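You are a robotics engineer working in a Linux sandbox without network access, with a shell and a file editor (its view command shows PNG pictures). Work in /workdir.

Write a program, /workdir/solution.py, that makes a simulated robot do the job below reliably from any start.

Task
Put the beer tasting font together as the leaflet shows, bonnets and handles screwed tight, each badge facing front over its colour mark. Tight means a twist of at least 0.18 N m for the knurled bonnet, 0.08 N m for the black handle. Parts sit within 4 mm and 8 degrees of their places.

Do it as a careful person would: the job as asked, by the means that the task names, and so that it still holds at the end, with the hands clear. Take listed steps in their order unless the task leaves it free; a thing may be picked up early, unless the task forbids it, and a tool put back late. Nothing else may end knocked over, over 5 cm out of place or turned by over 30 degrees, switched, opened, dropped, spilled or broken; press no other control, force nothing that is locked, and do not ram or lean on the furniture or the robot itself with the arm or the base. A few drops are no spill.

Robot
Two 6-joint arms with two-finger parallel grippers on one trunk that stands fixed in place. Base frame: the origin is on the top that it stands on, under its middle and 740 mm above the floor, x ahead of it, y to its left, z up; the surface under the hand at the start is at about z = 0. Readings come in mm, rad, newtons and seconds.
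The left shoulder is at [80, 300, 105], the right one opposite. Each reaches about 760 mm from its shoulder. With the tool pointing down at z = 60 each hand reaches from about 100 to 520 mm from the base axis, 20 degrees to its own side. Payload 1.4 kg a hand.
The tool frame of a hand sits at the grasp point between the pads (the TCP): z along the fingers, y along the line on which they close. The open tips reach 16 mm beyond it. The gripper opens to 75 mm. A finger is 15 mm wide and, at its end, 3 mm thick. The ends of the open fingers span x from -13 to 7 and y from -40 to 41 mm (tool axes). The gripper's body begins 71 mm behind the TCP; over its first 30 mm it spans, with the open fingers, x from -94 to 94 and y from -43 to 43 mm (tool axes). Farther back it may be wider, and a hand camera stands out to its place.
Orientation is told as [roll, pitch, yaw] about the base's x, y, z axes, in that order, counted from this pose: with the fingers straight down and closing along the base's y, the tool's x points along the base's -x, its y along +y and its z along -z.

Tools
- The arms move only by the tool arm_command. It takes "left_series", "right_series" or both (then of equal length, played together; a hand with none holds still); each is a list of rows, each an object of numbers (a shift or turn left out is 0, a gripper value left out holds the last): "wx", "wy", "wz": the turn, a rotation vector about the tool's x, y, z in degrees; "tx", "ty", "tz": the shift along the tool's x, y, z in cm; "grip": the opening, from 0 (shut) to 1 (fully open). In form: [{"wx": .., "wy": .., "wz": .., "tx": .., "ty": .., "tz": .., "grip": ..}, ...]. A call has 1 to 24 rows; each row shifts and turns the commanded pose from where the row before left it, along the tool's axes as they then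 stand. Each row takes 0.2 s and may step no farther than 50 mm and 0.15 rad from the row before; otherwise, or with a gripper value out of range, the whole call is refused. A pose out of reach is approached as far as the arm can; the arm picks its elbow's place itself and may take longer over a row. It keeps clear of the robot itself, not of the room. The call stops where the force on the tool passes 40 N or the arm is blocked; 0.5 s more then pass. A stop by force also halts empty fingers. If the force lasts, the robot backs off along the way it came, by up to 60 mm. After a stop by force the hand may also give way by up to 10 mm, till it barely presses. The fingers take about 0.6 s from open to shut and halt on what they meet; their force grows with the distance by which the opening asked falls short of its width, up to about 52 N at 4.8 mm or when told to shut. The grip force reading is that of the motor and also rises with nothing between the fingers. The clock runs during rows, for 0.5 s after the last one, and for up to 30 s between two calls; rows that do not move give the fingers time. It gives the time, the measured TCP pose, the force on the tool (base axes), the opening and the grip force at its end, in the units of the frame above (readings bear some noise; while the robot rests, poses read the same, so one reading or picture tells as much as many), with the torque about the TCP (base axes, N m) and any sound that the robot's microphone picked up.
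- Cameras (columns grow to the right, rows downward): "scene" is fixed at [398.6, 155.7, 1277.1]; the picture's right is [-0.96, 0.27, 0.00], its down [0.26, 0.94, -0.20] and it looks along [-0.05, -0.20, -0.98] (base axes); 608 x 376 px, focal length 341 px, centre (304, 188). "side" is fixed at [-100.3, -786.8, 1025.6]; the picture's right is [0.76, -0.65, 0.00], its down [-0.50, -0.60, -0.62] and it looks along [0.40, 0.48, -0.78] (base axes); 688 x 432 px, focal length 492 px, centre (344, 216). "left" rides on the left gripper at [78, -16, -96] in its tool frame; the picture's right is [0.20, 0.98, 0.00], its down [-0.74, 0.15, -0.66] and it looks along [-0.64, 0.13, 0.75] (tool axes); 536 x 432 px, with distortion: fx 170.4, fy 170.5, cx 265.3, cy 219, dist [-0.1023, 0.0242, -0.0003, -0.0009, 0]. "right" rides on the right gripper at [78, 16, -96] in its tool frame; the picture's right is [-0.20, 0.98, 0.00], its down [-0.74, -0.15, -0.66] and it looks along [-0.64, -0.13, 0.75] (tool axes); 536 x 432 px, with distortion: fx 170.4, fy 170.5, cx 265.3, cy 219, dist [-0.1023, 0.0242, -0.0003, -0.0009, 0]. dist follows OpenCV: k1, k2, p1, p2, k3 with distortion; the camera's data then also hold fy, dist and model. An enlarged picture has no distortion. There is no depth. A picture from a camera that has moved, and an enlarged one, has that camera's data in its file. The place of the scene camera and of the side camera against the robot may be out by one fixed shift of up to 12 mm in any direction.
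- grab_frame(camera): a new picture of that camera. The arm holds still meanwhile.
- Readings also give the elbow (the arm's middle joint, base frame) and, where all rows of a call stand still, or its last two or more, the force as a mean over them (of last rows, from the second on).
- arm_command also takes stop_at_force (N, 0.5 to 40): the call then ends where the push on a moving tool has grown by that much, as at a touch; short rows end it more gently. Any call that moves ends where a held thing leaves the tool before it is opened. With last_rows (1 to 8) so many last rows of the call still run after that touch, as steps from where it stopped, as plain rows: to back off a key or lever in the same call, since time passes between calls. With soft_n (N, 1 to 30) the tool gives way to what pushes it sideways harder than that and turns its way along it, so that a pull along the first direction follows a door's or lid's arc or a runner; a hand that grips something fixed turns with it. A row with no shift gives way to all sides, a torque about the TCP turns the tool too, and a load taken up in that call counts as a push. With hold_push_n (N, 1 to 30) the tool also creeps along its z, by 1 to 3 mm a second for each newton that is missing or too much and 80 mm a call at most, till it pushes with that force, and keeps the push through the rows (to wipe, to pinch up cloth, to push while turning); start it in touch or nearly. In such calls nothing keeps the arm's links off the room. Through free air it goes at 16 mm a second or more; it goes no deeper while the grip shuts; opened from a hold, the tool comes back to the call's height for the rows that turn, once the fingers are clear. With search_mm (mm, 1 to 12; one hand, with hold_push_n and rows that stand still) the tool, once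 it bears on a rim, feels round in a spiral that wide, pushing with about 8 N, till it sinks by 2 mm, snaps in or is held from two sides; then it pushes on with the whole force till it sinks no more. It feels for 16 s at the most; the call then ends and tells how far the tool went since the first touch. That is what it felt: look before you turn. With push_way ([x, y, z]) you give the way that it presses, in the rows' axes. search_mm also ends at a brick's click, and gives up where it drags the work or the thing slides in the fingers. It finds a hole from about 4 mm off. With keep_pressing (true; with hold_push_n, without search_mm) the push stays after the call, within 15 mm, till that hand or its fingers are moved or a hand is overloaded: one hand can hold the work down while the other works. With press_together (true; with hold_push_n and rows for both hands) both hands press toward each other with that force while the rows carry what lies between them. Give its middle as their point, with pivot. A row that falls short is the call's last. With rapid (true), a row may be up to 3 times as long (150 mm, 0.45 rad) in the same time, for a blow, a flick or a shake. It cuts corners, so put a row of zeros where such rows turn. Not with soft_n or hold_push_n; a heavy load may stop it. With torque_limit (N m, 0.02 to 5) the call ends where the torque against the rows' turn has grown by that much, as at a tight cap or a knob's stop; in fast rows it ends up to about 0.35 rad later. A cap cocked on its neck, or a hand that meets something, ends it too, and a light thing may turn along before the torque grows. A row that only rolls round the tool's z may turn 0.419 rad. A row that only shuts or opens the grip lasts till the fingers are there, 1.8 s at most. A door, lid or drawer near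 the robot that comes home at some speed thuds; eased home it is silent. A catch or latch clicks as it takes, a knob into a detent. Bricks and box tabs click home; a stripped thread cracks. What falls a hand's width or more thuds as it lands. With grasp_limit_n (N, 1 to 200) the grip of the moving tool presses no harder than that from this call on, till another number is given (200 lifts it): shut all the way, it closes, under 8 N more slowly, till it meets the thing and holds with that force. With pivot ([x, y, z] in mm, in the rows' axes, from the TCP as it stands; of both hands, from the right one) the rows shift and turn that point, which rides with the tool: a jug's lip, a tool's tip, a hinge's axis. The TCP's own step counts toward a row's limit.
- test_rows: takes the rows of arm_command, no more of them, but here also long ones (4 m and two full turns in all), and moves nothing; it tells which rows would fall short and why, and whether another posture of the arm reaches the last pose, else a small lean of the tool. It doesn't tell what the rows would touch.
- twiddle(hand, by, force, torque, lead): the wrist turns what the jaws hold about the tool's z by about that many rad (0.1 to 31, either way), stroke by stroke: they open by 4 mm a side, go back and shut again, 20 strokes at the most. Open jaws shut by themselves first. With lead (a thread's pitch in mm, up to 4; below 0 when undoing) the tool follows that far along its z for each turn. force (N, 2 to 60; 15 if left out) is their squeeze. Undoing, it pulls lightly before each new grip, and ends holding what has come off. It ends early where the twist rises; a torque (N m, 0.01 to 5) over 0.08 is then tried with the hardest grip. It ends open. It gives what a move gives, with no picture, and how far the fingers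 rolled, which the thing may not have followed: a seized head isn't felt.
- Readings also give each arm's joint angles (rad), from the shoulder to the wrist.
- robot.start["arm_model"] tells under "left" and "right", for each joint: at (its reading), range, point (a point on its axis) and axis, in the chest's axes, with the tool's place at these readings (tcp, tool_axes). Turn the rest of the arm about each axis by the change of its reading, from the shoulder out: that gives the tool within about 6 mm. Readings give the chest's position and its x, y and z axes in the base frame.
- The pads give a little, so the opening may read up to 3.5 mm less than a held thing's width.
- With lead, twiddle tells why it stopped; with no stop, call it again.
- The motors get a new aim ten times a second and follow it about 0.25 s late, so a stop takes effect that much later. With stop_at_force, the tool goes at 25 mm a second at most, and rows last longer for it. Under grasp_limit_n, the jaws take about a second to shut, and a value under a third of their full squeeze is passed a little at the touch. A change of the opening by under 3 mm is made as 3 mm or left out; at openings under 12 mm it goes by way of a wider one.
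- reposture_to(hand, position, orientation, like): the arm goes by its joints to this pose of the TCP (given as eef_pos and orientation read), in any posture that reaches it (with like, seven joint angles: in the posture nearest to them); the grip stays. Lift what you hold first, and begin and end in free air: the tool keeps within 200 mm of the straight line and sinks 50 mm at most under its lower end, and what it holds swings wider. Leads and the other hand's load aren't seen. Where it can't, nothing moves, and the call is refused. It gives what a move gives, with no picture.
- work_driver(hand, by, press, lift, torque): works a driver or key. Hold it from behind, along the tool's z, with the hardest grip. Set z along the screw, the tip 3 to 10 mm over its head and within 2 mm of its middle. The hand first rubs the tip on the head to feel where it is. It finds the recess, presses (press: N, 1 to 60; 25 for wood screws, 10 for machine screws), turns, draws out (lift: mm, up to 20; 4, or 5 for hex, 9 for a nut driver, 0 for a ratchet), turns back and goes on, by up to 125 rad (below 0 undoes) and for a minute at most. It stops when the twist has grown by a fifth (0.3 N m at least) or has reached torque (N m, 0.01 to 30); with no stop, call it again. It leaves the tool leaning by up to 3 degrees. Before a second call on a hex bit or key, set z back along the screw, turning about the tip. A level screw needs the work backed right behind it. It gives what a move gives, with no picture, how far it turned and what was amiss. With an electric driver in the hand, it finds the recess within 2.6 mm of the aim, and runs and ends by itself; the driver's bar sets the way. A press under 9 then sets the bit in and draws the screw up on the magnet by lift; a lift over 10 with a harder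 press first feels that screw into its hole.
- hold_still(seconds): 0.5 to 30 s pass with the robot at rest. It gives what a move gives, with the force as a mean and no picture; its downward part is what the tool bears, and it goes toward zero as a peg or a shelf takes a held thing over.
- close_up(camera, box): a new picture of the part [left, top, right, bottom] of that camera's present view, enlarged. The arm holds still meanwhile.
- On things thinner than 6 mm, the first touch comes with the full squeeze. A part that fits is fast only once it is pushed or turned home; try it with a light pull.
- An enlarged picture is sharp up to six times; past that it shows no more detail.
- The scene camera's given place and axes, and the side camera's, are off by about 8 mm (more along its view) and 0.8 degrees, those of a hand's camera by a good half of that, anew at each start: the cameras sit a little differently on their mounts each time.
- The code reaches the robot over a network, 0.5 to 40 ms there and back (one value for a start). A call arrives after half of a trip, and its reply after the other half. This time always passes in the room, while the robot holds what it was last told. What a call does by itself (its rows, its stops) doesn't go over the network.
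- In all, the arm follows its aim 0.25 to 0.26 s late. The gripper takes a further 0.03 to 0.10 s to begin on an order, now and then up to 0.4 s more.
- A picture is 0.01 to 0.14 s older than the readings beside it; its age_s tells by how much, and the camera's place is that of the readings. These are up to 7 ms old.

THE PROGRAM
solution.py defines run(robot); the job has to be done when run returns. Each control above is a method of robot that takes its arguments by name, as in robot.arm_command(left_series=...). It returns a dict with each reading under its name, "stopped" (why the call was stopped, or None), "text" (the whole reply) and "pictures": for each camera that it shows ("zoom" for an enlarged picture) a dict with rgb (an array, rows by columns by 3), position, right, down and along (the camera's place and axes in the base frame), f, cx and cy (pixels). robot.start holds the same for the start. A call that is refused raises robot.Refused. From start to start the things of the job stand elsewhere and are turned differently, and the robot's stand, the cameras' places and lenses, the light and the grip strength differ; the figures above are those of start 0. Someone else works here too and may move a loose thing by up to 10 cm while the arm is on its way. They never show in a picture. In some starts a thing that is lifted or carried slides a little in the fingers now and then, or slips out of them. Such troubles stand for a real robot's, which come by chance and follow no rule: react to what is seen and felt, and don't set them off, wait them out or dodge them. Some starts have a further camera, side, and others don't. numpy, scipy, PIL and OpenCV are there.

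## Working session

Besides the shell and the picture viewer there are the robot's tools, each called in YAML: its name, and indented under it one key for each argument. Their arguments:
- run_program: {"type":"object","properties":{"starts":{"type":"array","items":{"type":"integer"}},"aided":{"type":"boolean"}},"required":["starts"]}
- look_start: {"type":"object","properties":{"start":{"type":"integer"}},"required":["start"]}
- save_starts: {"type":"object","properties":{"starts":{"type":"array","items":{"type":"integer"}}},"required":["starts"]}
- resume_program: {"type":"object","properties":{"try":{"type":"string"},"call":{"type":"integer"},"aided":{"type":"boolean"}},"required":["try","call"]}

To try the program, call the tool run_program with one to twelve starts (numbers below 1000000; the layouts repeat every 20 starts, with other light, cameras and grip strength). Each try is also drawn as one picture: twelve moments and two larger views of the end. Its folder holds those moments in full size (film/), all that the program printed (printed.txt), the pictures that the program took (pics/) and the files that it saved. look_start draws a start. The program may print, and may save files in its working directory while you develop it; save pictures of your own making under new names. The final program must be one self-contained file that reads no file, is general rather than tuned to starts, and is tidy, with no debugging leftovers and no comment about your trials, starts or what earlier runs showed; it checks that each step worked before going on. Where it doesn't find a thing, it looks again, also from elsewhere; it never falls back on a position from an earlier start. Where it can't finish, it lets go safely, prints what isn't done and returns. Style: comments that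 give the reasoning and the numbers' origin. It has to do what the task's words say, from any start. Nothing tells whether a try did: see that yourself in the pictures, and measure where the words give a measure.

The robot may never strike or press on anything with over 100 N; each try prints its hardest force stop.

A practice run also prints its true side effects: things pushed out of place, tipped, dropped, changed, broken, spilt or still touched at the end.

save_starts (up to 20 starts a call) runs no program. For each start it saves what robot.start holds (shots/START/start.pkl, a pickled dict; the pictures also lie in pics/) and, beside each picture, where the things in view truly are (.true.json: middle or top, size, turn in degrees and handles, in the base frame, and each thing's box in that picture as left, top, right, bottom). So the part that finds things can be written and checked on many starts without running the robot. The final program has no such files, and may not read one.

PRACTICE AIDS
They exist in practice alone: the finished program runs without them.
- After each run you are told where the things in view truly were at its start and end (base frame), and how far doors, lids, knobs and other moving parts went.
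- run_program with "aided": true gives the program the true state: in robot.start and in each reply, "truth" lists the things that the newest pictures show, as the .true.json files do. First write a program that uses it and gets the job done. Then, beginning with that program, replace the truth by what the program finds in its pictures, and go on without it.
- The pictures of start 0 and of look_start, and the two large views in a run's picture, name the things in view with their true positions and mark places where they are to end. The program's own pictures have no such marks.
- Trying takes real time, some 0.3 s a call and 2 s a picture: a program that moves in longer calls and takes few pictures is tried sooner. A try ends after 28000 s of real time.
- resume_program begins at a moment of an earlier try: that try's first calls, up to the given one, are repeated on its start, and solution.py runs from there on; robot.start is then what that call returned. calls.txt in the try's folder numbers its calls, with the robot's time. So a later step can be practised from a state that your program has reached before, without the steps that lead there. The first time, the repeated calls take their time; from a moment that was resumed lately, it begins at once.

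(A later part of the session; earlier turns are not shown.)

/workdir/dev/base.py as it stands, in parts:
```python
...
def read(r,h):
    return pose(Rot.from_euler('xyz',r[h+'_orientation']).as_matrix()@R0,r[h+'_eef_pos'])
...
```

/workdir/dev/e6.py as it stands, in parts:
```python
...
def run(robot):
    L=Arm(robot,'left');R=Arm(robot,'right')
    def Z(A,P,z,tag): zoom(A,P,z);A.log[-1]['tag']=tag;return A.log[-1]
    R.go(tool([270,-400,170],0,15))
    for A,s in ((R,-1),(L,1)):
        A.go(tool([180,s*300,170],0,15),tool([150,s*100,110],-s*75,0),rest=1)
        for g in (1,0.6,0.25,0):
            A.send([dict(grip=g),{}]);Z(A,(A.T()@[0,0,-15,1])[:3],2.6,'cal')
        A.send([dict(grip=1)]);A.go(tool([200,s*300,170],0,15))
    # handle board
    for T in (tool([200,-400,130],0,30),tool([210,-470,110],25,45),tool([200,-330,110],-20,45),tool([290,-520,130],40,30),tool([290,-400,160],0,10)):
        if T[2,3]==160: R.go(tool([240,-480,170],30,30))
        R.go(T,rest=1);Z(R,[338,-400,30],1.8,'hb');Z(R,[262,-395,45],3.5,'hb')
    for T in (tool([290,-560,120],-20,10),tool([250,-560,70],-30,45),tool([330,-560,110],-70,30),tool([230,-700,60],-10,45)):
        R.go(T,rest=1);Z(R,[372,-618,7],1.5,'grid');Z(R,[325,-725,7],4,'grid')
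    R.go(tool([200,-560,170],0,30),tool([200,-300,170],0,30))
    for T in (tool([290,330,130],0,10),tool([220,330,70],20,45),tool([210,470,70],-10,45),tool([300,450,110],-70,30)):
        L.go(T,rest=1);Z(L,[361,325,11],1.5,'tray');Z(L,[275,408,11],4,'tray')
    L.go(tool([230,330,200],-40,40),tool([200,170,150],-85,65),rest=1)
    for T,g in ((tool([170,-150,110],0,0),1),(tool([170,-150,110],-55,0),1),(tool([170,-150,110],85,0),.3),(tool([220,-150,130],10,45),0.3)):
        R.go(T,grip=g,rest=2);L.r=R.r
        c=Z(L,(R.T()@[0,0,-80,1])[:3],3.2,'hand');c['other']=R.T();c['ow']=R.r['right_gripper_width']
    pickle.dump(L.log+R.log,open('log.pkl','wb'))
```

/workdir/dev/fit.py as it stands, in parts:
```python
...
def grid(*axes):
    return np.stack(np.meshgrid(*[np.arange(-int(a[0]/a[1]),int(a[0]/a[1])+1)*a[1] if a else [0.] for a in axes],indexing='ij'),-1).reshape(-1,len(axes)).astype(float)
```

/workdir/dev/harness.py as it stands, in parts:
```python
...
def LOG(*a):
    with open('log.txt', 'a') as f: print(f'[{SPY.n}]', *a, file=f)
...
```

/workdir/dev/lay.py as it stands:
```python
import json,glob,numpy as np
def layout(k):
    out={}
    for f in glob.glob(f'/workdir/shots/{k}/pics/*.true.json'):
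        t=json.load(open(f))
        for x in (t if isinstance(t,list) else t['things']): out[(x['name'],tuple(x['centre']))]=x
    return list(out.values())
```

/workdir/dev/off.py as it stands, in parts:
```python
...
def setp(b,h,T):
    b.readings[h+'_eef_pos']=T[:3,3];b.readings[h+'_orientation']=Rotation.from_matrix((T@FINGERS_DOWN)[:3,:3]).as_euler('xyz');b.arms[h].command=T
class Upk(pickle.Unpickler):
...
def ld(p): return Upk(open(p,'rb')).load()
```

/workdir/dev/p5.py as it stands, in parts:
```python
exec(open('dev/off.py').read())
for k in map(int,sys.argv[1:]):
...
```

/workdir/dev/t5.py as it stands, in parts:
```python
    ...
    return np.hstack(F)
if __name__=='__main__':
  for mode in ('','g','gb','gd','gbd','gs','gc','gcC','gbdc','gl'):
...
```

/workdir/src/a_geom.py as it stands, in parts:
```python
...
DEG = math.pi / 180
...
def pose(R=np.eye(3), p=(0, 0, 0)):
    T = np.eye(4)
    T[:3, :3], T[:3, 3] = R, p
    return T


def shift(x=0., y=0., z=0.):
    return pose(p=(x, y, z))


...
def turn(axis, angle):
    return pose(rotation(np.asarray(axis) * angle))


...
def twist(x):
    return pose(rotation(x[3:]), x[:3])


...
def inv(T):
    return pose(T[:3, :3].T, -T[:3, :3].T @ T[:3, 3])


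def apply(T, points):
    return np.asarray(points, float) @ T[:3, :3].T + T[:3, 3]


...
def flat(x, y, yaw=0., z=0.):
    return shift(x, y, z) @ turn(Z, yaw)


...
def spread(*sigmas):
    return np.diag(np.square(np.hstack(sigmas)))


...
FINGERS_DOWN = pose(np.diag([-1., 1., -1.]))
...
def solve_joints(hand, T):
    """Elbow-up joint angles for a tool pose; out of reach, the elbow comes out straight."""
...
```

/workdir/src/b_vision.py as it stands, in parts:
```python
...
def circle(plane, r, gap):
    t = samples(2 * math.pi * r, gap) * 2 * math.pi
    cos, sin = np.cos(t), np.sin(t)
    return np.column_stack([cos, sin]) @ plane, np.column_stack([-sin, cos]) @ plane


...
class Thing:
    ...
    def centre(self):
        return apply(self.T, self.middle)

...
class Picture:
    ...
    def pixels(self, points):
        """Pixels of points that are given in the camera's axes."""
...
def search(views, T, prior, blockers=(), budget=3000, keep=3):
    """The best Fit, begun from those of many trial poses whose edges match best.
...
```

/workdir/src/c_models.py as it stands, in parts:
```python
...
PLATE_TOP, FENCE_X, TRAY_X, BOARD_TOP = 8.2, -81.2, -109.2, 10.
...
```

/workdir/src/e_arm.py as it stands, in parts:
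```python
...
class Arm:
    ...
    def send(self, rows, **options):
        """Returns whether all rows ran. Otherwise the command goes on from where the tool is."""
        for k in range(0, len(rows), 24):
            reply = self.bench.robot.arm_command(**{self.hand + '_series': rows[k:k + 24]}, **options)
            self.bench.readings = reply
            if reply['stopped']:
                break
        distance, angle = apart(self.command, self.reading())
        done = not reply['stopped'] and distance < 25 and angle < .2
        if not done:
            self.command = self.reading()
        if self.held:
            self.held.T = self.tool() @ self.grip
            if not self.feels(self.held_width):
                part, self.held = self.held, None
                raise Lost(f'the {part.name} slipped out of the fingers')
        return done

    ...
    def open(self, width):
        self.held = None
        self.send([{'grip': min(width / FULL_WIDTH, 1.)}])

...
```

View /tmp/b.png

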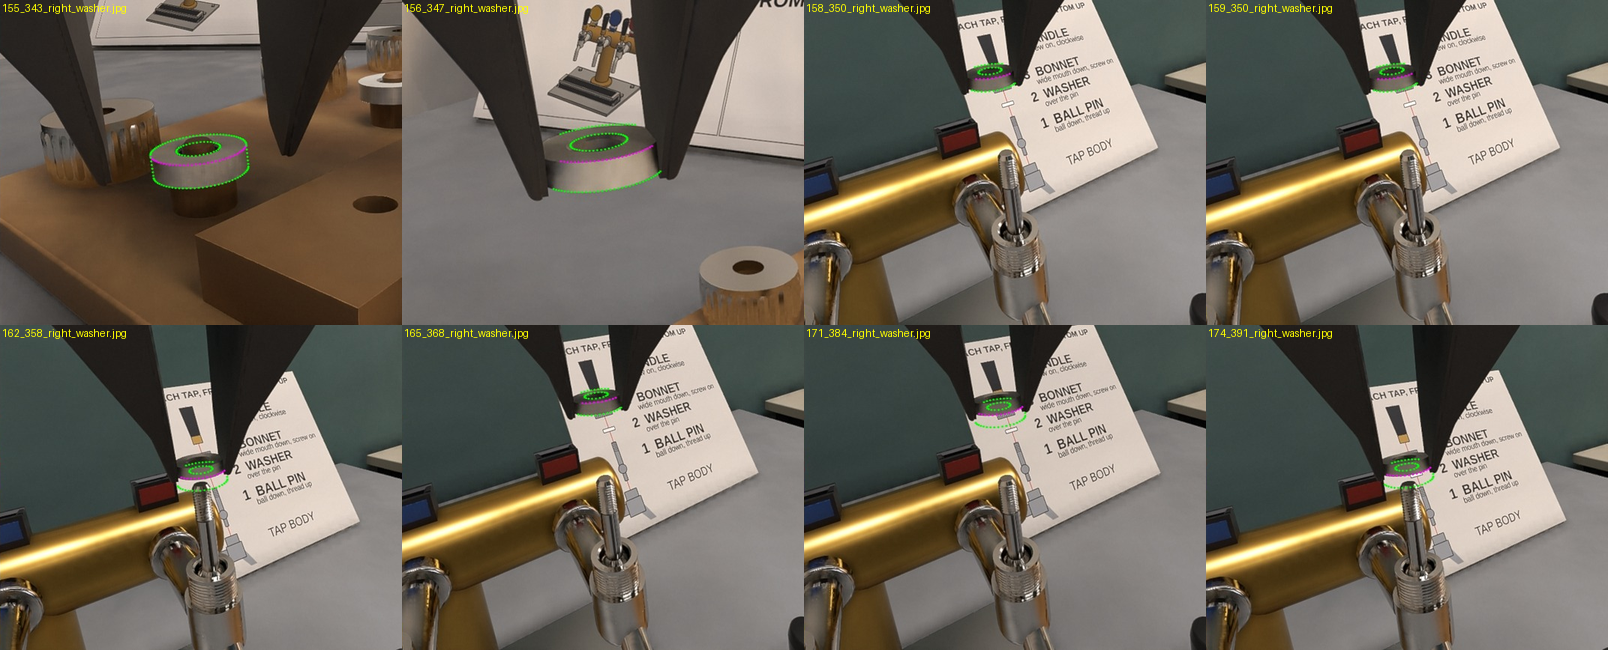

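View /tmp/a.png

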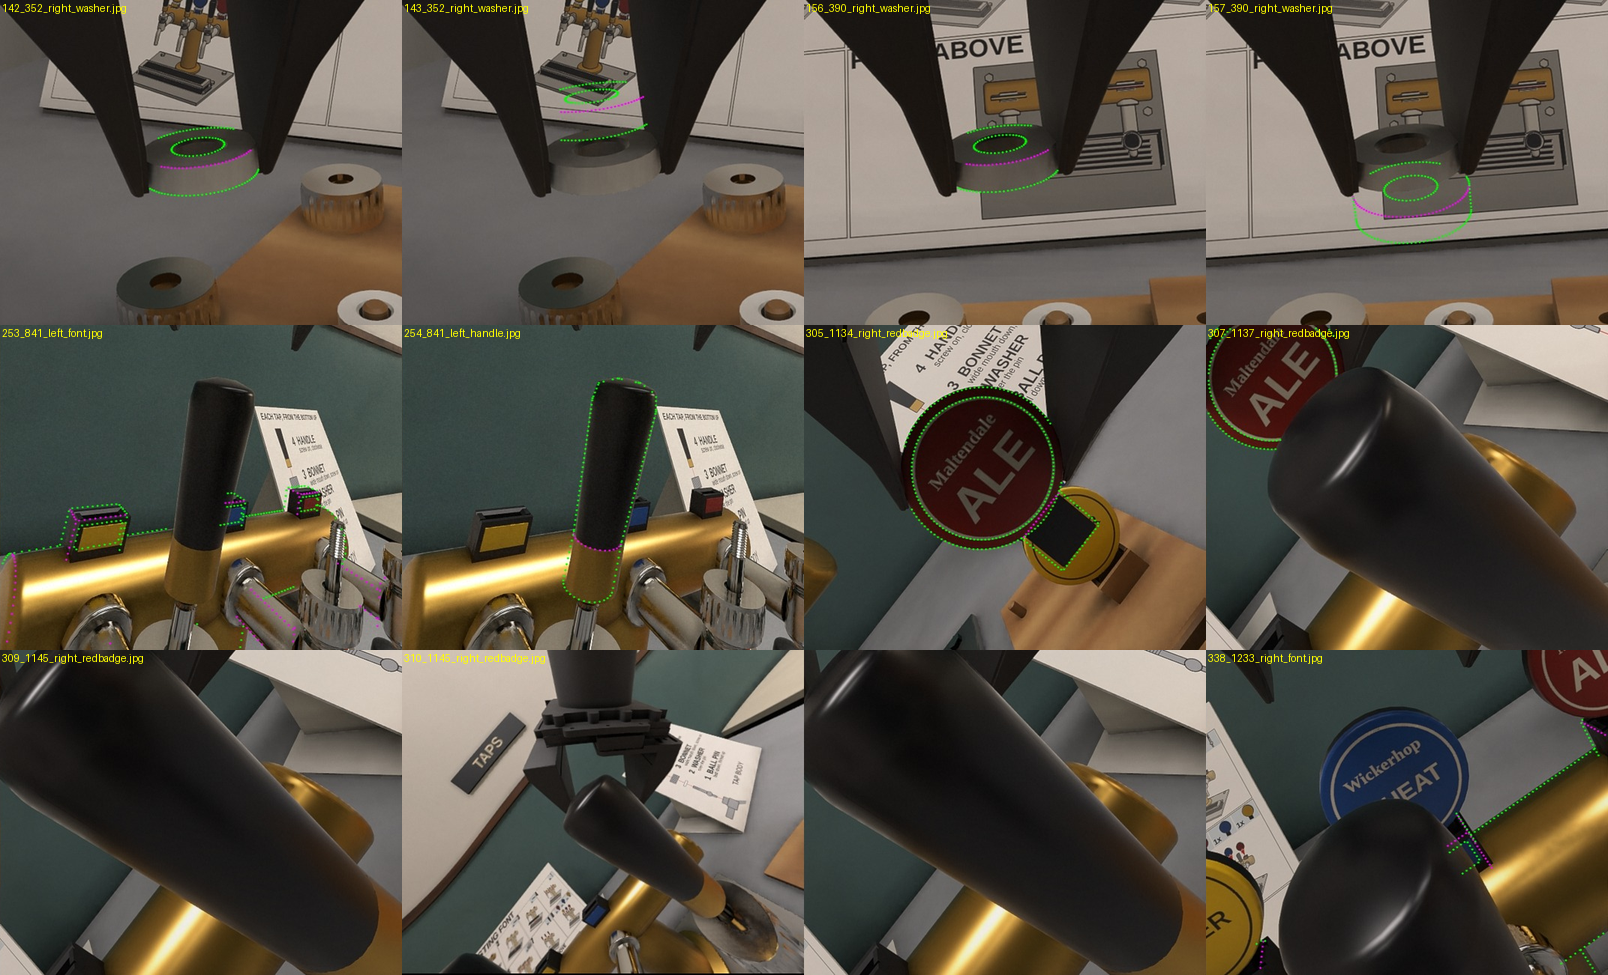

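```bash
cd /workdir; f(){ ./lg $1 $2 $3 -a | grep -e over -e down -e wiggle -e 'fit.*washer' -e 'fit.*font'| sed 's/ sd .*//;s/right //' | cut -c1-100; }; f 027_start2 343 364; echo; f 027_start0 385 440 | grep -v font; echo; grep -h -A2 ' over ' runs/027_start0/log.txt | grep -e down | cut -c1-60 | sed -n '5,200p' | awk 'NR%2==1' | tr -s ' ' | head -20
```

```text
[343] fit 155 washer 0.87 136 x [0. 0.17 -0.14] [0.03 -0.1 0. ]
[347] fit 156 washer 0.49 56 x [0.4 0.05 0.76] [-0.06 0.08 0.03]
[350] fit 157 font 0.67 336 x [-0.17 -0.85 -0.16] [-0.07 0.01 -0.06]
[350] fit 158 washer 0.29 17 x [0.03 0.02 0.04] [-0.01 -0.08 0.01]
[350] fit 159 washer 0.29 17 x [0.14 0.02 0.01] [-0.01 -0.14 0. ]
[356] over [-0.77 -0.18 41.35]
[358] fit 160 font 0.69 324 x [-0.14 0.91 0.09] [0.03 -0.01 0.07]
[358] fit 161 washer 0.28 15 x [0.03 0.03 0. ] [0. 0.09 -0. ]
[358] fit 162 washer 0.18 15 x [-1.31 -0. -3.91] [0.01 -0.01 -0. ]
[359] over [-0.11 0.24 41.86]
[360] down 33.2 [2.34 -0.1 36.5 ] [1.6, -0.8, 2.4]
[361] down 24.4 [4.4 -1.4 36.48] [-0.6, 1.0, 5.0]
[362] wiggle 2.0 [4.7 -1.13 36.37] [-0.5, 0.5, 1.9]
[363] wiggle 3.5 [5.39 -2.52 36.15] [1.1, 1.0, 6.1]
[364] wiggle 5.0 [6.8 -2.1 36.15] [-0.9, -0.8, 3.2]

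[390] fit 156 washer 0.31 27 x [0.05 -0. 0.16] [-0.01 0.01 0.01]
[390] fit 157 washer 0.16 26 x [-4.04 -0.01 -6.75] [-0.01 -4.76 0.01]
[393] fit 159 washer 0.72 35 x [0.18 0.02 0.32] [-0.01 -0.66 0. ]
[397] over [0.05 -0.01 41.97]
[399] fit 161 washer 0.84 41 x [0.03 0.03 -0.04] [-0.01 -0.26 0. ]
[403] over [-0.31 -0.29 41.83]
[404] down 33.2 [3.02 2.2 36.55] [0.1, -1.0, -0.1]
[405] down 24.4 [4.21 2.36 36.07] [0.3, 0.3, 5.3]
[406] wiggle 2.0 [4.3 2.56 35.93] [-0.3, 0.7, 5.9]
[407] wiggle 3.5 [4.34 2.22 36.08] [-1.0, -1.3, 1.0]
[408] wiggle 5.0 [5.24 2.23 36.05] [-0.1, -1.4, 3.3]
[412] fit 163 washer 0.73 37 x [0.01 0.03 0.02] [-0. 0.11 0. ]
[415] over [0.32 0.1 41.11]
[417] fit 165 washer 0.85 43 x [-0.04 0.01 0.02] [-0.01 -0.05 0.01]
[419] over [0.38 -0.23 41.11]
[420] down 33.2 [1.38 0.41 36.51] [4.5, 1.3, 5.4]
[421] down 24.4 [3.69 1.45 35.89] [1.6, 0.1, 4.7]
[422] wiggle 2.0 [3.46 1.94 35.75] [-0.2, 0.2, 3.5]
[423] wiggle 3.5 [3.12 2.17 35.97] [-0.9, -0.9, 1.8]
[424] wiggle 5.0 [3.22 2.75 36.26] [-1.2, -1.2, 1.1]
[428] fit 167 washer 0.71 35 x [-0.03 0.02 0.01] [-0. -0.06 0. ]
[432] over [0.13 0.05 42.27]
[434] fit 169 washer 0.84 42 x [-0.02 0.02 -0.01] [-0.01 0.15 0.01]
[436] over [-0.06 0.31 42.37]
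[437] down 33.2 [-0.83 -0.63 34.84] [3.6, 1.9, 5.7]
[438] down 24.4 [-0.53 0.04 24.33] [2.6, 1.3, 4.4]
[439] down 15.599999999999998 [0.03 1.1 15.66] [2.1, 0.4, 1.7]
[440] down 6.799999999999997 [-0.12 1.98 6.58] [2.3, 1.5, 2.4]

[217] down -2.0 [ 1.39 -0.34 2.13] [-3.0, 1.6, 1.3]
[251] down 15.0 [-1.37 -1.26 15.52] [1.8, 1.1, 2.2]
[290] down 15.0 [-0.52 -0.51 10.64] [1.2, -1.9, 1.6]
[327] down 15.0 [-0.49 0.93 14.7 ] [3.7, -6.5, 5.4]
[366] down 24.4 [ 0.37 -0.03 26.17] [1.4, 0.4, 1.9]
[405] down 24.4 [ 4.21 2.36 36.07] [0.3, 0.3, 5.3]
[421] down 24.4 [ 3.69 1.45 35.89] [1.6, 0.1, 4.7]
[438] down 24.4 [-0.53 0.04 24.33] [2.6, 1.3, 4.4]
[479] down 24.4 [ 0.56 -0.66 23.96] [4.8, -6.6, 3.5]
[514] down 32.0 [-0.4 -1.05 31.43] [4.0, 1.8, 4.6]
[622] down 32.0 [-0.54 -0.89 30.11] [0.0, 1.3, 3.2]
[728] down 32.0 [ 0.67 -0.75 27.6 ] [2.9, -2.9, 2.6]
[836] down 4.166666666666666 [-0.11 1.29 4.7 ] [0.9, -0.1,
[940] down 4.166666666666666 [0.72 0.26 4.73] [0.9, 1.3, 3.9
[1041] down 4.166666666666666 [-0.25 -0.93 5.84] [3.7, 0.6,
[1150] down 6.0 [ 1.44 0.01 12.64] [4.8, -1.2, 4.8]
[1186] down 6.0 [ 0.33 0.94 12.71] [-2.7, -3.2, -1.2]
[1225] down 6.0 [ 0.66 0.7 13.93] [1.0, 0.3, 3.4]
```

```bash
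cd /workdir; cat > dev/t17.py <<'E'
exec(open('dev/off.py').read())
def load(run,hand):
    L=pickle.load(open(f'runs/{run}/calls.pkl','rb'));st=pickle.load(open(f'shots/{run.split("start")[1]}/start.pkl','rb'))
    rd=lambda r:pose(Rotation.from_euler('xyz',r[hand+'_orientation']).as_matrix(),r[hand+'_eef_pos'])@FINGERS_DOWN
    cmd=rd(st);out=[];prev=solve_joints(hand,cmd)
    for n,k,kw,r in L:
        if k!='arm_command' or hand+'_series' not in kw: continue
        path=[solve_joints(hand,cmd)]
        for row in kw[hand+'_series']:
            cmd=cmd@twist(np.array([row.get(a,0) for a in ('tx','ty','tz','wx','wy','wz')])*([10]*3+[DEG]*3));path.append(solve_joints(hand,cmd))
        if r['stopped']: cmd=rd(r)
        q=solve_joints(hand,rd(r));out.append(dict(n=n,path=np.array(path),q=q,prev=prev,stop=r['stopped'],f=r[hand+'_force'],w=r[hand+'_gripper_width']));prev=q
    return out
if __name__=='__main__':
  import matplotlib;matplotlib.use('Agg');import matplotlib.pyplot as plt
  fig,ax=plt.subplots(3,6,figsize=(16,8))
  for i,(run,hand) in enumerate((('027_start0','right'),('027_start2','right'))):
    D=[d for d in load(run,hand) if not d['stop']]
    e=np.array([d['q']-d['path'][-1] for d in D])*1e3;want=np.array([d['path'][-1]-d['prev'] for d in D])*1e3;mv=np.array([d['q']-d['prev'] for d in D])*1e3
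    for j in range(6):
        ax[i,j].plot(np.arcsinh(want[:,j]/5),e[:,j],'.',ms=3);ax[i,j].set_ylim(-25,25);ax[i,j].grid()
        if i==0: ax[2,j].plot(want[:,j],mv[:,j],'.',ms=3);ax[2,j].axis([-30,30,-30,30]);ax[2,j].grid()
  plt.tight_layout();plt.savefig('/tmp/a.png',dpi=90)
E
python dev/t17.py
```

```text
Traceback (most recent call last):
  File "/workdir/dev/t17.py", line 15, in <module>
    import matplotlib;matplotlib.use('Agg');import matplotlib.pyplot as plt
    ^^^^^^^^^^^^^^^^^
ModuleNotFoundError: No module named 'matplotlib'
```

View /tmp/a.png

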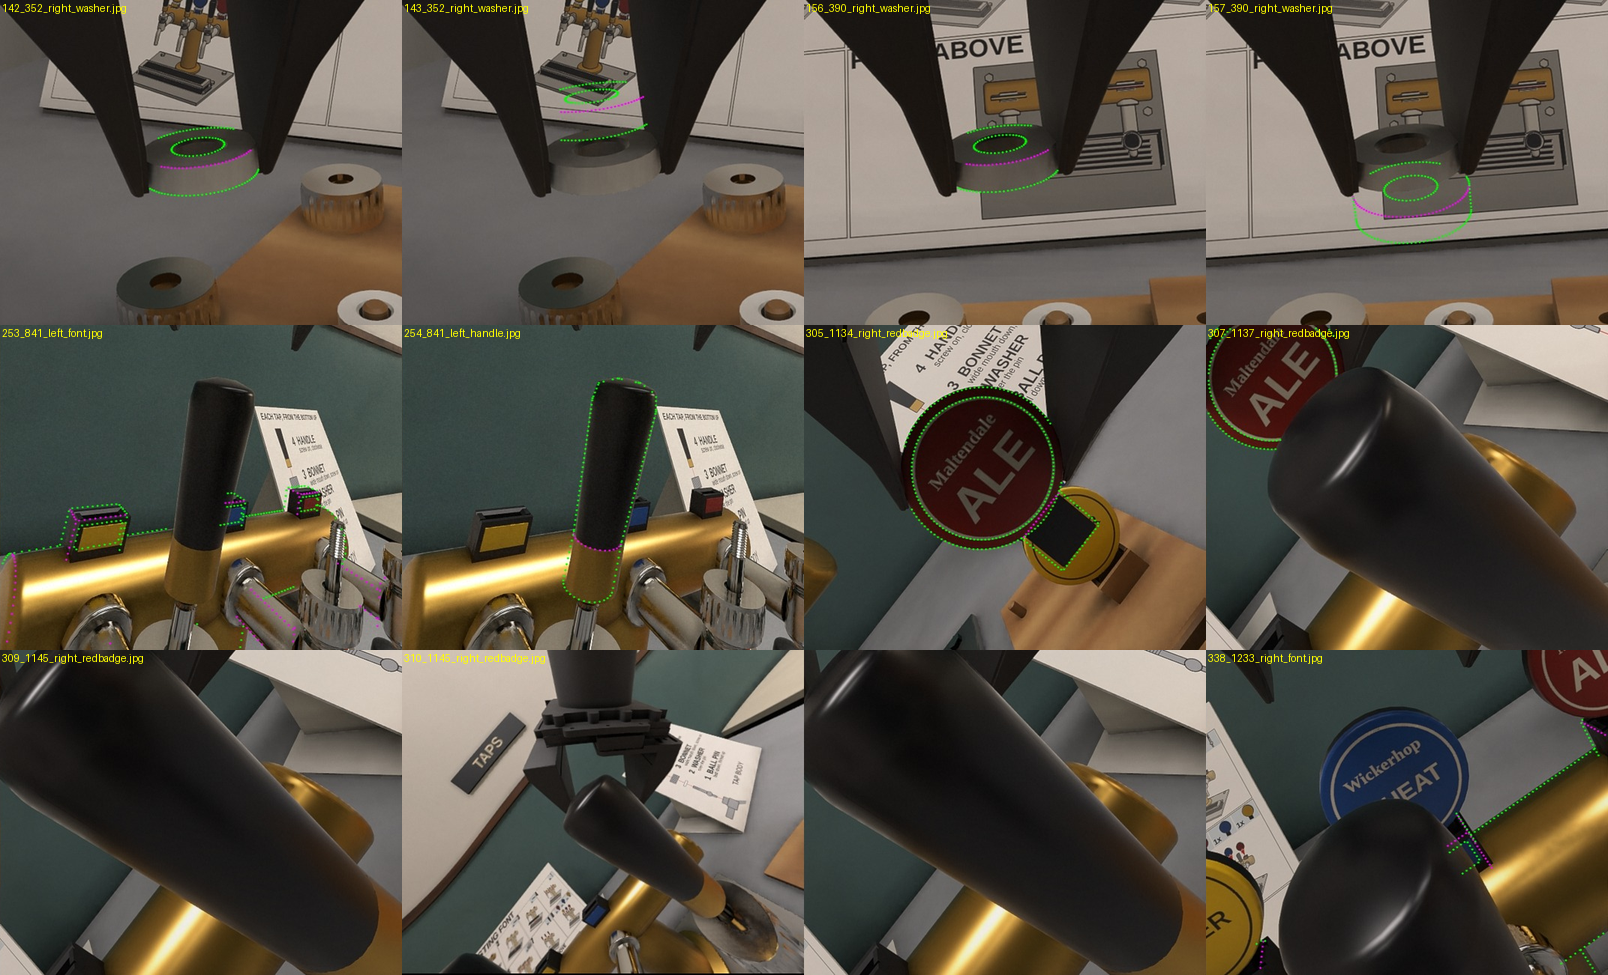

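```bash
cd /workdir; python - <<'E'
s=open('dev/t17.py').read();s=s[:s.index("if __name__")]
s+='''
def plot(x,y,lx,ly,S=200):
    im=np.full((S,S,3),255,np.uint8);im[S//2]=im[:,S//2]=180;im[0]=im[:,0]=0
    for a,b in zip(x,y): cv2.circle(im,(int(S/2+a/lx*S/2),int(S/2-b/ly*S/2)),1,(200,0,0),-1)
    return im
if __name__=='__main__':
  rows=[]
  for i,(run,hand) in enumerate((('027_start0','right'),('027_start2','right'))):
    D=[d for d in load(run,hand) if not d['stop']]
    e=np.array([d['q']-d['path'][-1] for d in D])*1e3;want=np.array([d['path'][-1]-d['prev'] for d in D])*1e3;mv=np.array([d['q']-d['prev'] for d in D])*1e3
    rows.append(np.hstack([plot(np.arcsinh(want[:,j]/5),e[:,j],6,20) for j in range(6)]))
    if i==0: rows.append(np.hstack([plot(want[:,j],mv[:,j],30,30) for j in range(6)]))
  cv2.imwrite('/tmp/a.png',np.vstack(rows))
'''
open('dev/t17.py','w').write(s)
E
rm /tmp/a.png; python dev/t17.py
```

```text
(no output)
```

View /tmp/a.png

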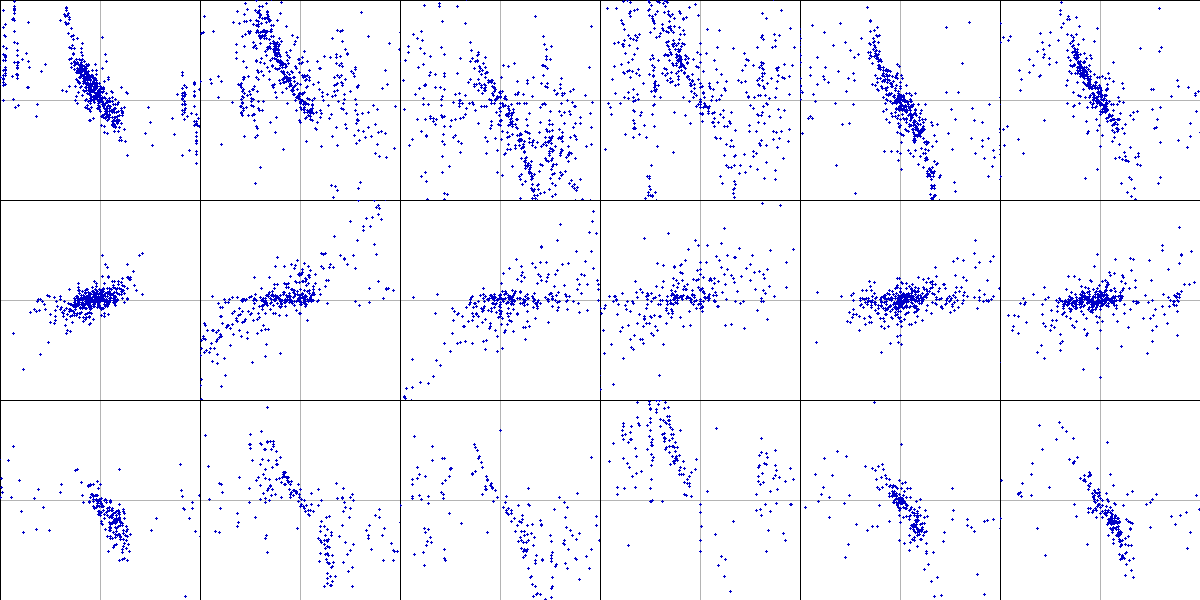

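```bash
cd /workdir; cat > dev/t18.py <<'E'
src=open('dev/t17.py').read();exec(src[:src.index("if __name__")])
D=load('027_start0','right')
R=[]
for a,b in zip(D,D[1:]):
    if a['stop'] or b['stop']: continue
    dc=b['path'][-1]-b['path'][0];pc=a['path'][-1]-a['path'][-2]
    if np.abs(b['path']-b['path'][0]).max()<.15 and not 520<b['n']<1117: R.append((b['n'],len(b['path'])-1,dc,b['q']-a['q'],pc,a['q']-a['path'][-1]))
dc,dq,pc,e=(np.array([r[i] for r in R])*1e3 for i in (2,3,4,5))
print(len(R),(dq-dc).std(0))
for j in range(6):
    A=np.c_[np.tanh(dc[:,j]/3),np.tanh(pc[:,j]/3),dc[:,j],e[:,j],np.ones(len(R))];y=(dq-dc)[:,j];c=np.linalg.lstsq(A,y,rcond=None)[0];print(j,c,(y-A@c).std())
for d in D:
    if 385<d['n']<440 or 176<d['n']<190: print(d['n'],len(d['path'])-1,'dc',((d['path'][-1]-d['path'][0])*1e3).round(0),'e',((d['q']-d['path'][-1])*1e3).round(0))
E
python dev/t18.py | tr -s ' '
```

```text
178 [2.37 5.25 6.17 5.52 2.33 2.69]
0 [ 0.56 0.57 -0.19 -0.15 0.14] 1.992570314914447
1 [-1.86 0.49 -0.04 -0.32 2.42] 4.60675079050285
2 [-3.94 1.38 -0.01 -0.2 -0.3 ] 5.124503807418396
3 [-1.26 1.34 -0.01 -0.2 0.4 ] 5.081435156505801
4 [-1.25 0.49 -0. -0.07 -0.15] 2.2003035174588996
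5 [-1.16 0.07 -0.05 -0.3 0.79] 2.297279998948753
178 3 dc [ 0. 7. 230. -237. 1. -5.] e [ 3. -1. -17. 9. 4. 4.]
181 1 dc [-1. 5. 6. -5. -3. -1.] e [ 6. -3. -8. 3. 7. 3.]
182 3 dc [ -3. 20. 69. -88. -2. -1.] e [ 6. -9. 1. -3. 9. 3.]
185 1 dc [ 1. 5. -7. 5. -2. 0.] e [ 4. -4. 2. 1. 3. 2.]
186 1 dc [ 1. -2. -2. -1. 3. 0.] e [ 3. -1. -1. 3. 2. 1.]
187 1 dc [ 1. -2. 1. -2. 2. 1.] e [ 6. 4. -6. 9. 0. 1.]
188 1 dc [-1. -4. 3. -4. 1. 0.] e [3. 3. 1. 4. 1. 4.]
189 3 dc [0. 0. 0. 0. 0. 0.] e [ 3. 4. -3. 5. -2. 3.]
386 1 dc [-0. -1. 2. 1. 0. -1.] e [ -3. 11. -30. 15. 0. -1.]
387 3 dc [0. 0. 0. 0. 0. 0.] e [ -2. 11. -25. 17. 0. -2.]
388 4 dc [ -0. -12. -84. 95. -0. -0.] e [ -4. 21. -19. 4. -2. -3.]
389 3 dc [ -7. 43. -296. 258. -2. -4.] e [ 0. 3. -15. 6. 0. -0.]
391 14 dc [-434. -812. 435. 301. -342. -534.] e [ 7. 13. -9. -8. 8. 13.]
394 4 dc [ 1. -40. 143. -92. 2. 3.] e [ 3. 13. -11. -3. 4. 5.]
395 1 dc [-2. -8. 6. 2. -2. -3.] e [ 0. 21. -18. -3. 1. 1.]
396 1 dc [ 1. -8. 7. 1. 1. 1.] e [ 0. 21. -23. -0. 0. 0.]
397 1 dc [ 0. -3. 6. -1. 1. 1.] e [ 1. 19. -19. -1. 1. 0.]
400 1 dc [ 0. 5. -6. 6. -0. 1.] e [ -2. 14. -13. 0. -3. -2.]
401 1 dc [ 1. 3. -3. -1. 2. 1.] e [ -3. 11. -10. 1. -6. -3.]
402 1 dc [ 1. 3. -3. -1. 2. 1.] e [-5. 10. -7. 1. -7. -2.]
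403 1 dc [ 2. 2. -3. -1. 1. -0.] e [-3. 10. -7. 0. -3. -0.]
404 3 dc [ -0. -15. 52. -37. -2. -1.] e [ -2. 15. -21. -5. -4. 0.]
405 3 dc [ 0. -15. 51. -37. 0. 0.] e [ -3. 4. -33. -9. -3. 1.]
406 9 dc [0. 0. 0. 0. 0. 0.] e [ -1. -1. -26. -17. -0. 2.]
407 9 dc [-0. 0. 0. 0. 0. 0.] e [ -5. 1. -29. -13. -7. -1.]
408 9 dc [-0. 0. 0. -0. -0. -0.] e [ -6. -2. -24. -22. -5. -1.]
409 3 dc [ -1. 30. -104. 74. -1. -1.] e [-5. 12. -3. -9. -7. -1.]
410 2 dc [ -5. 62. -167. 108. -5. -2.] e [ -3. 2. 9. -16. -4. -1.]
413 4 dc [ 2. -54. 162. -110. -0. 1.] e [ 0. 26. -31. 13. 0. 2.]
414 1 dc [ -0. -15. 18. -8. -0. -1.] e [ -1. 21. -23. 9. 0. 4.]
415 1 dc [ 1. -3. 3. -1. -0. -1.] e [ -1. 22. -22. 9. -0. 4.]
418 1 dc [ 1. -1. -1. 0. -0. -1.] e [ -3. 23. -20. 9. -0. 5.]
419 1 dc [ 1. -1. -1. 0. 0. -1.] e [ -3. 23. -19. 8. -1. 2.]
420 3 dc [ 1. -17. 52. -36. 1. 2.] e [ -4. 15. -19. -3. -0. 3.]
421 3 dc [ 0. -14. 51. -36. 0. 0.] e [ -5. -0. -23. -20. -2. 1.]
422 9 dc [0. 0. 0. 0. 0. 0.] e [ -2. -4. -17. -26. 1. 3.]
423 9 dc [0. 0. 0. 0. 0. 0.] e [ -2. -3. -20. -22. -3. -1.]
424 9 dc [0. 0. 0. 0. 0. 0.] e [ -0. -1. -23. -21. -1. 1.]
425 3 dc [ -1. 30. -103. 73. -1. -1.] e [ -1. 14. -15. 1. -2. 0.]
426 2 dc [ -4. 75. -179. 116. -1. 2.] e [ 4. 5. -3. -1. -0. -1.]
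429 4 dc [ 2. -51. 158. -106. 0. 1.] e [ -2. 14. -11. 1. 1. -0.]
430 1 dc [ 1. -8. 6. -1. -0. 0.] e [-0. 14. -9. 2. 0. -2.]
431 1 dc [-0. -3. 2. -1. 0. 1.] e [ -1. 17. -12. 4. 0. -3.]
432 1 dc [ 1. -3. 2. -2. 0. 1.] e [-2. 13. -8. 1. -1. -3.]
435 1 dc [-1. -2. 3. -2. 2. 1.] e [ 0. 16. -12. 3. -2. -5.]
436 1 dc [-1. -1. 2. -1. 1. 1.] e [ -0. 17. -14. 5. -2. -1.]
437 3 dc [ 0. -17. 55. -38. 1. -2.] e [ -3. 14. -17. 9. -5. 0.]
438 3 dc [ 0. -14. 51. -36. 0. 0.] e [ 2. 13. -9. 2. 1. 1.]
439 3 dc [ 0. -13. 49. -36. 0. 0.] e [ 4. 17. -13. 2. 3. 3.]
```

```bash
cd /workdir; for r in 027_start0 027_start2; do ./lg $r 210 234 -a | grep 'fit.*grid' | tail -3 | cut -c1-50; done; cat > dev/t19.py <<'E'
exec(open('dev/off.py').read())
exec(open('dev/harness.py').read().split('NOTES')[0].split("def LOG")[1].split('\n',2)[2])
ims=[]
for r,ck in (('027_start0',225),('027_start2',234),('025_start0',181),('025_start1',192)):
    fs=[f for f in sorted(glob.glob(f'runs/{r}/fits/*grid.jpg')) if ck-3<=int(f.split('/')[-1].split('_')[1])<=ck]
    for f in fs:
        d=ld(f.rsplit('/',1)[0]+'/'+f.split('/')[-1][:3]+'.pkl');p=d['pictures'][-1]
        font=[t for t in d['blockers'] if t.name=='font'][0];g=d['thing']
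        home=font.T@flat(TRAY_X,0,math.pi/2,24.2);out=[]
        H={'seat':np.eye(4),'back':shift(0,-4,3)@turn(X,-.115),'front':shift(0,4,3)@turn(X,.115),'left':shift(4,0,3)@turn(Y,-.023),'right':shift(-4,0,3)@turn(Y,.023)}
        for k,S in H.items():
            fit=search([(q,g.solids) for q in d['pictures']],home@S,spread(1,1.3,.3,.005,.002,.008),d['blockers']);out.append(f'{k} {fit.score:.2f} {fit.x[:3].round(1)}')
        print(r,f.split('/')[-1][:12],' '.join(out))
        c=p.pixels(apply(inv(p.C),g.centre())).astype(int);h=int(160*p.f/np.linalg.norm(p.C[:3,3]-g.centre()))
        im=np.pad(p.rgb,((400,400),(400,400),(0,0)))[c[1]+400-h*3//4:c[1]+400+h*3//4,c[0]+400-h:c[0]+400+h]
        ims.append(cv2.resize(im[::-1,::-1] if p.rgb.shape[1]==536 else im,(400,300),interpolation=cv2.INTER_CUBIC))
cv2.imwrite('/tmp/a.png',np.vstack([np.hstack(ims[:4]),np.hstack(ims[4:8])])[...,::-1])
E
python dev/t19.py | tr -s ' '
```

```text
[222] fit 92 right grid 0.74 319 x [0.87 0.26 -0.4
[223] fit 94 scene grid 0.91 210 x [-0.46 1.04 0.2
[224] fit 96 side grid 0.88 176 x [-0.2 0.6 -0.58]
[231] fit 106 right grid 0.64 299 x [1.51 -2.01 0.
[232] fit 108 scene grid 0.80 173 x [-0.23 1.66 0.
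[233] fit 110 side grid 0.76 134 x [0.36 -0.15 0.1
027_start0 092_222_righ seat 0.75 [ 0.2 0.6 -0. ] back 0.45 [ 0. 2.2 -0.1] front 0.49 [-0. -2.2 0.2] left 0.59 [ 0.1 -3.1 0.2] right 0.42 [0.1 0. 0. ]
027_start0 094_223_scen seat 0.95 [-0.1 1.1 0. ] back 0.79 [-0. 1.7 0. ] front 0.96 [-0.1 -1.2 0. ] left 0.90 [0.1 1. 0. ] right 0.89 [0. 1.1 0. ]
027_start0 096_224_side seat 0.88 [-0.2 1.9 -0. ] back 0.38 [-0. 0. -0.] front 0.78 [ 0.1 0.7 -0. ] left 0.59 [-0.2 0.6 -0. ] right 0.46 [-0. 0.7 -0. ]
027_start2 106_231_righ seat 0.45 [ 0.1 0.6 -0. ] back 0.37 [ 0.1 0.8 -0. ] front 0.44 [-0. 0.3 -0. ] left 0.70 [-0.3 -0.8 0. ] right 0.36 [-0.1 -0.2 0. ]
027_start2 108_232_scen seat 0.91 [-0.2 -0.6 0. ] back 0.81 [-0.1 0.9 0. ] front 0.60 [-0. -0.8 0. ] left 0.89 [-0.1 -0.4 0. ] right 0.91 [ 0.2 -0.4 -0. ]
027_start2 110_233_side seat 0.83 [ 0. -0.3 0. ] back 0.75 [ 0.2 0.9 -0. ] front 0.69 [ 0.1 -0.8 0. ] left 0.82 [-0.2 -0.2 -0. ] right 0.82 [ 0. 0.4 -0. ]
025_start0 070_181_righ seat 0.66 [ 0. 1.7 -0.1] back 0.82 [ 0.3 -1.2 0. ] front 0.77 [ 0. -1.3 0.1] left 0.43 [ 0.1 -0.2 0. ] right 0.45 [-0. 0.1 -0. ]
025_start1 073_192_righ seat 0.76 [ 0.1 2.8 -0.2] back 0.48 [-0. -1.2 0.1] front 0.61 [ 0. -0.3 -0. ] left 0.47 [-0.3 -0.7 0. ] right 0.55 [ 0.2 -0.6 0. ]
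```

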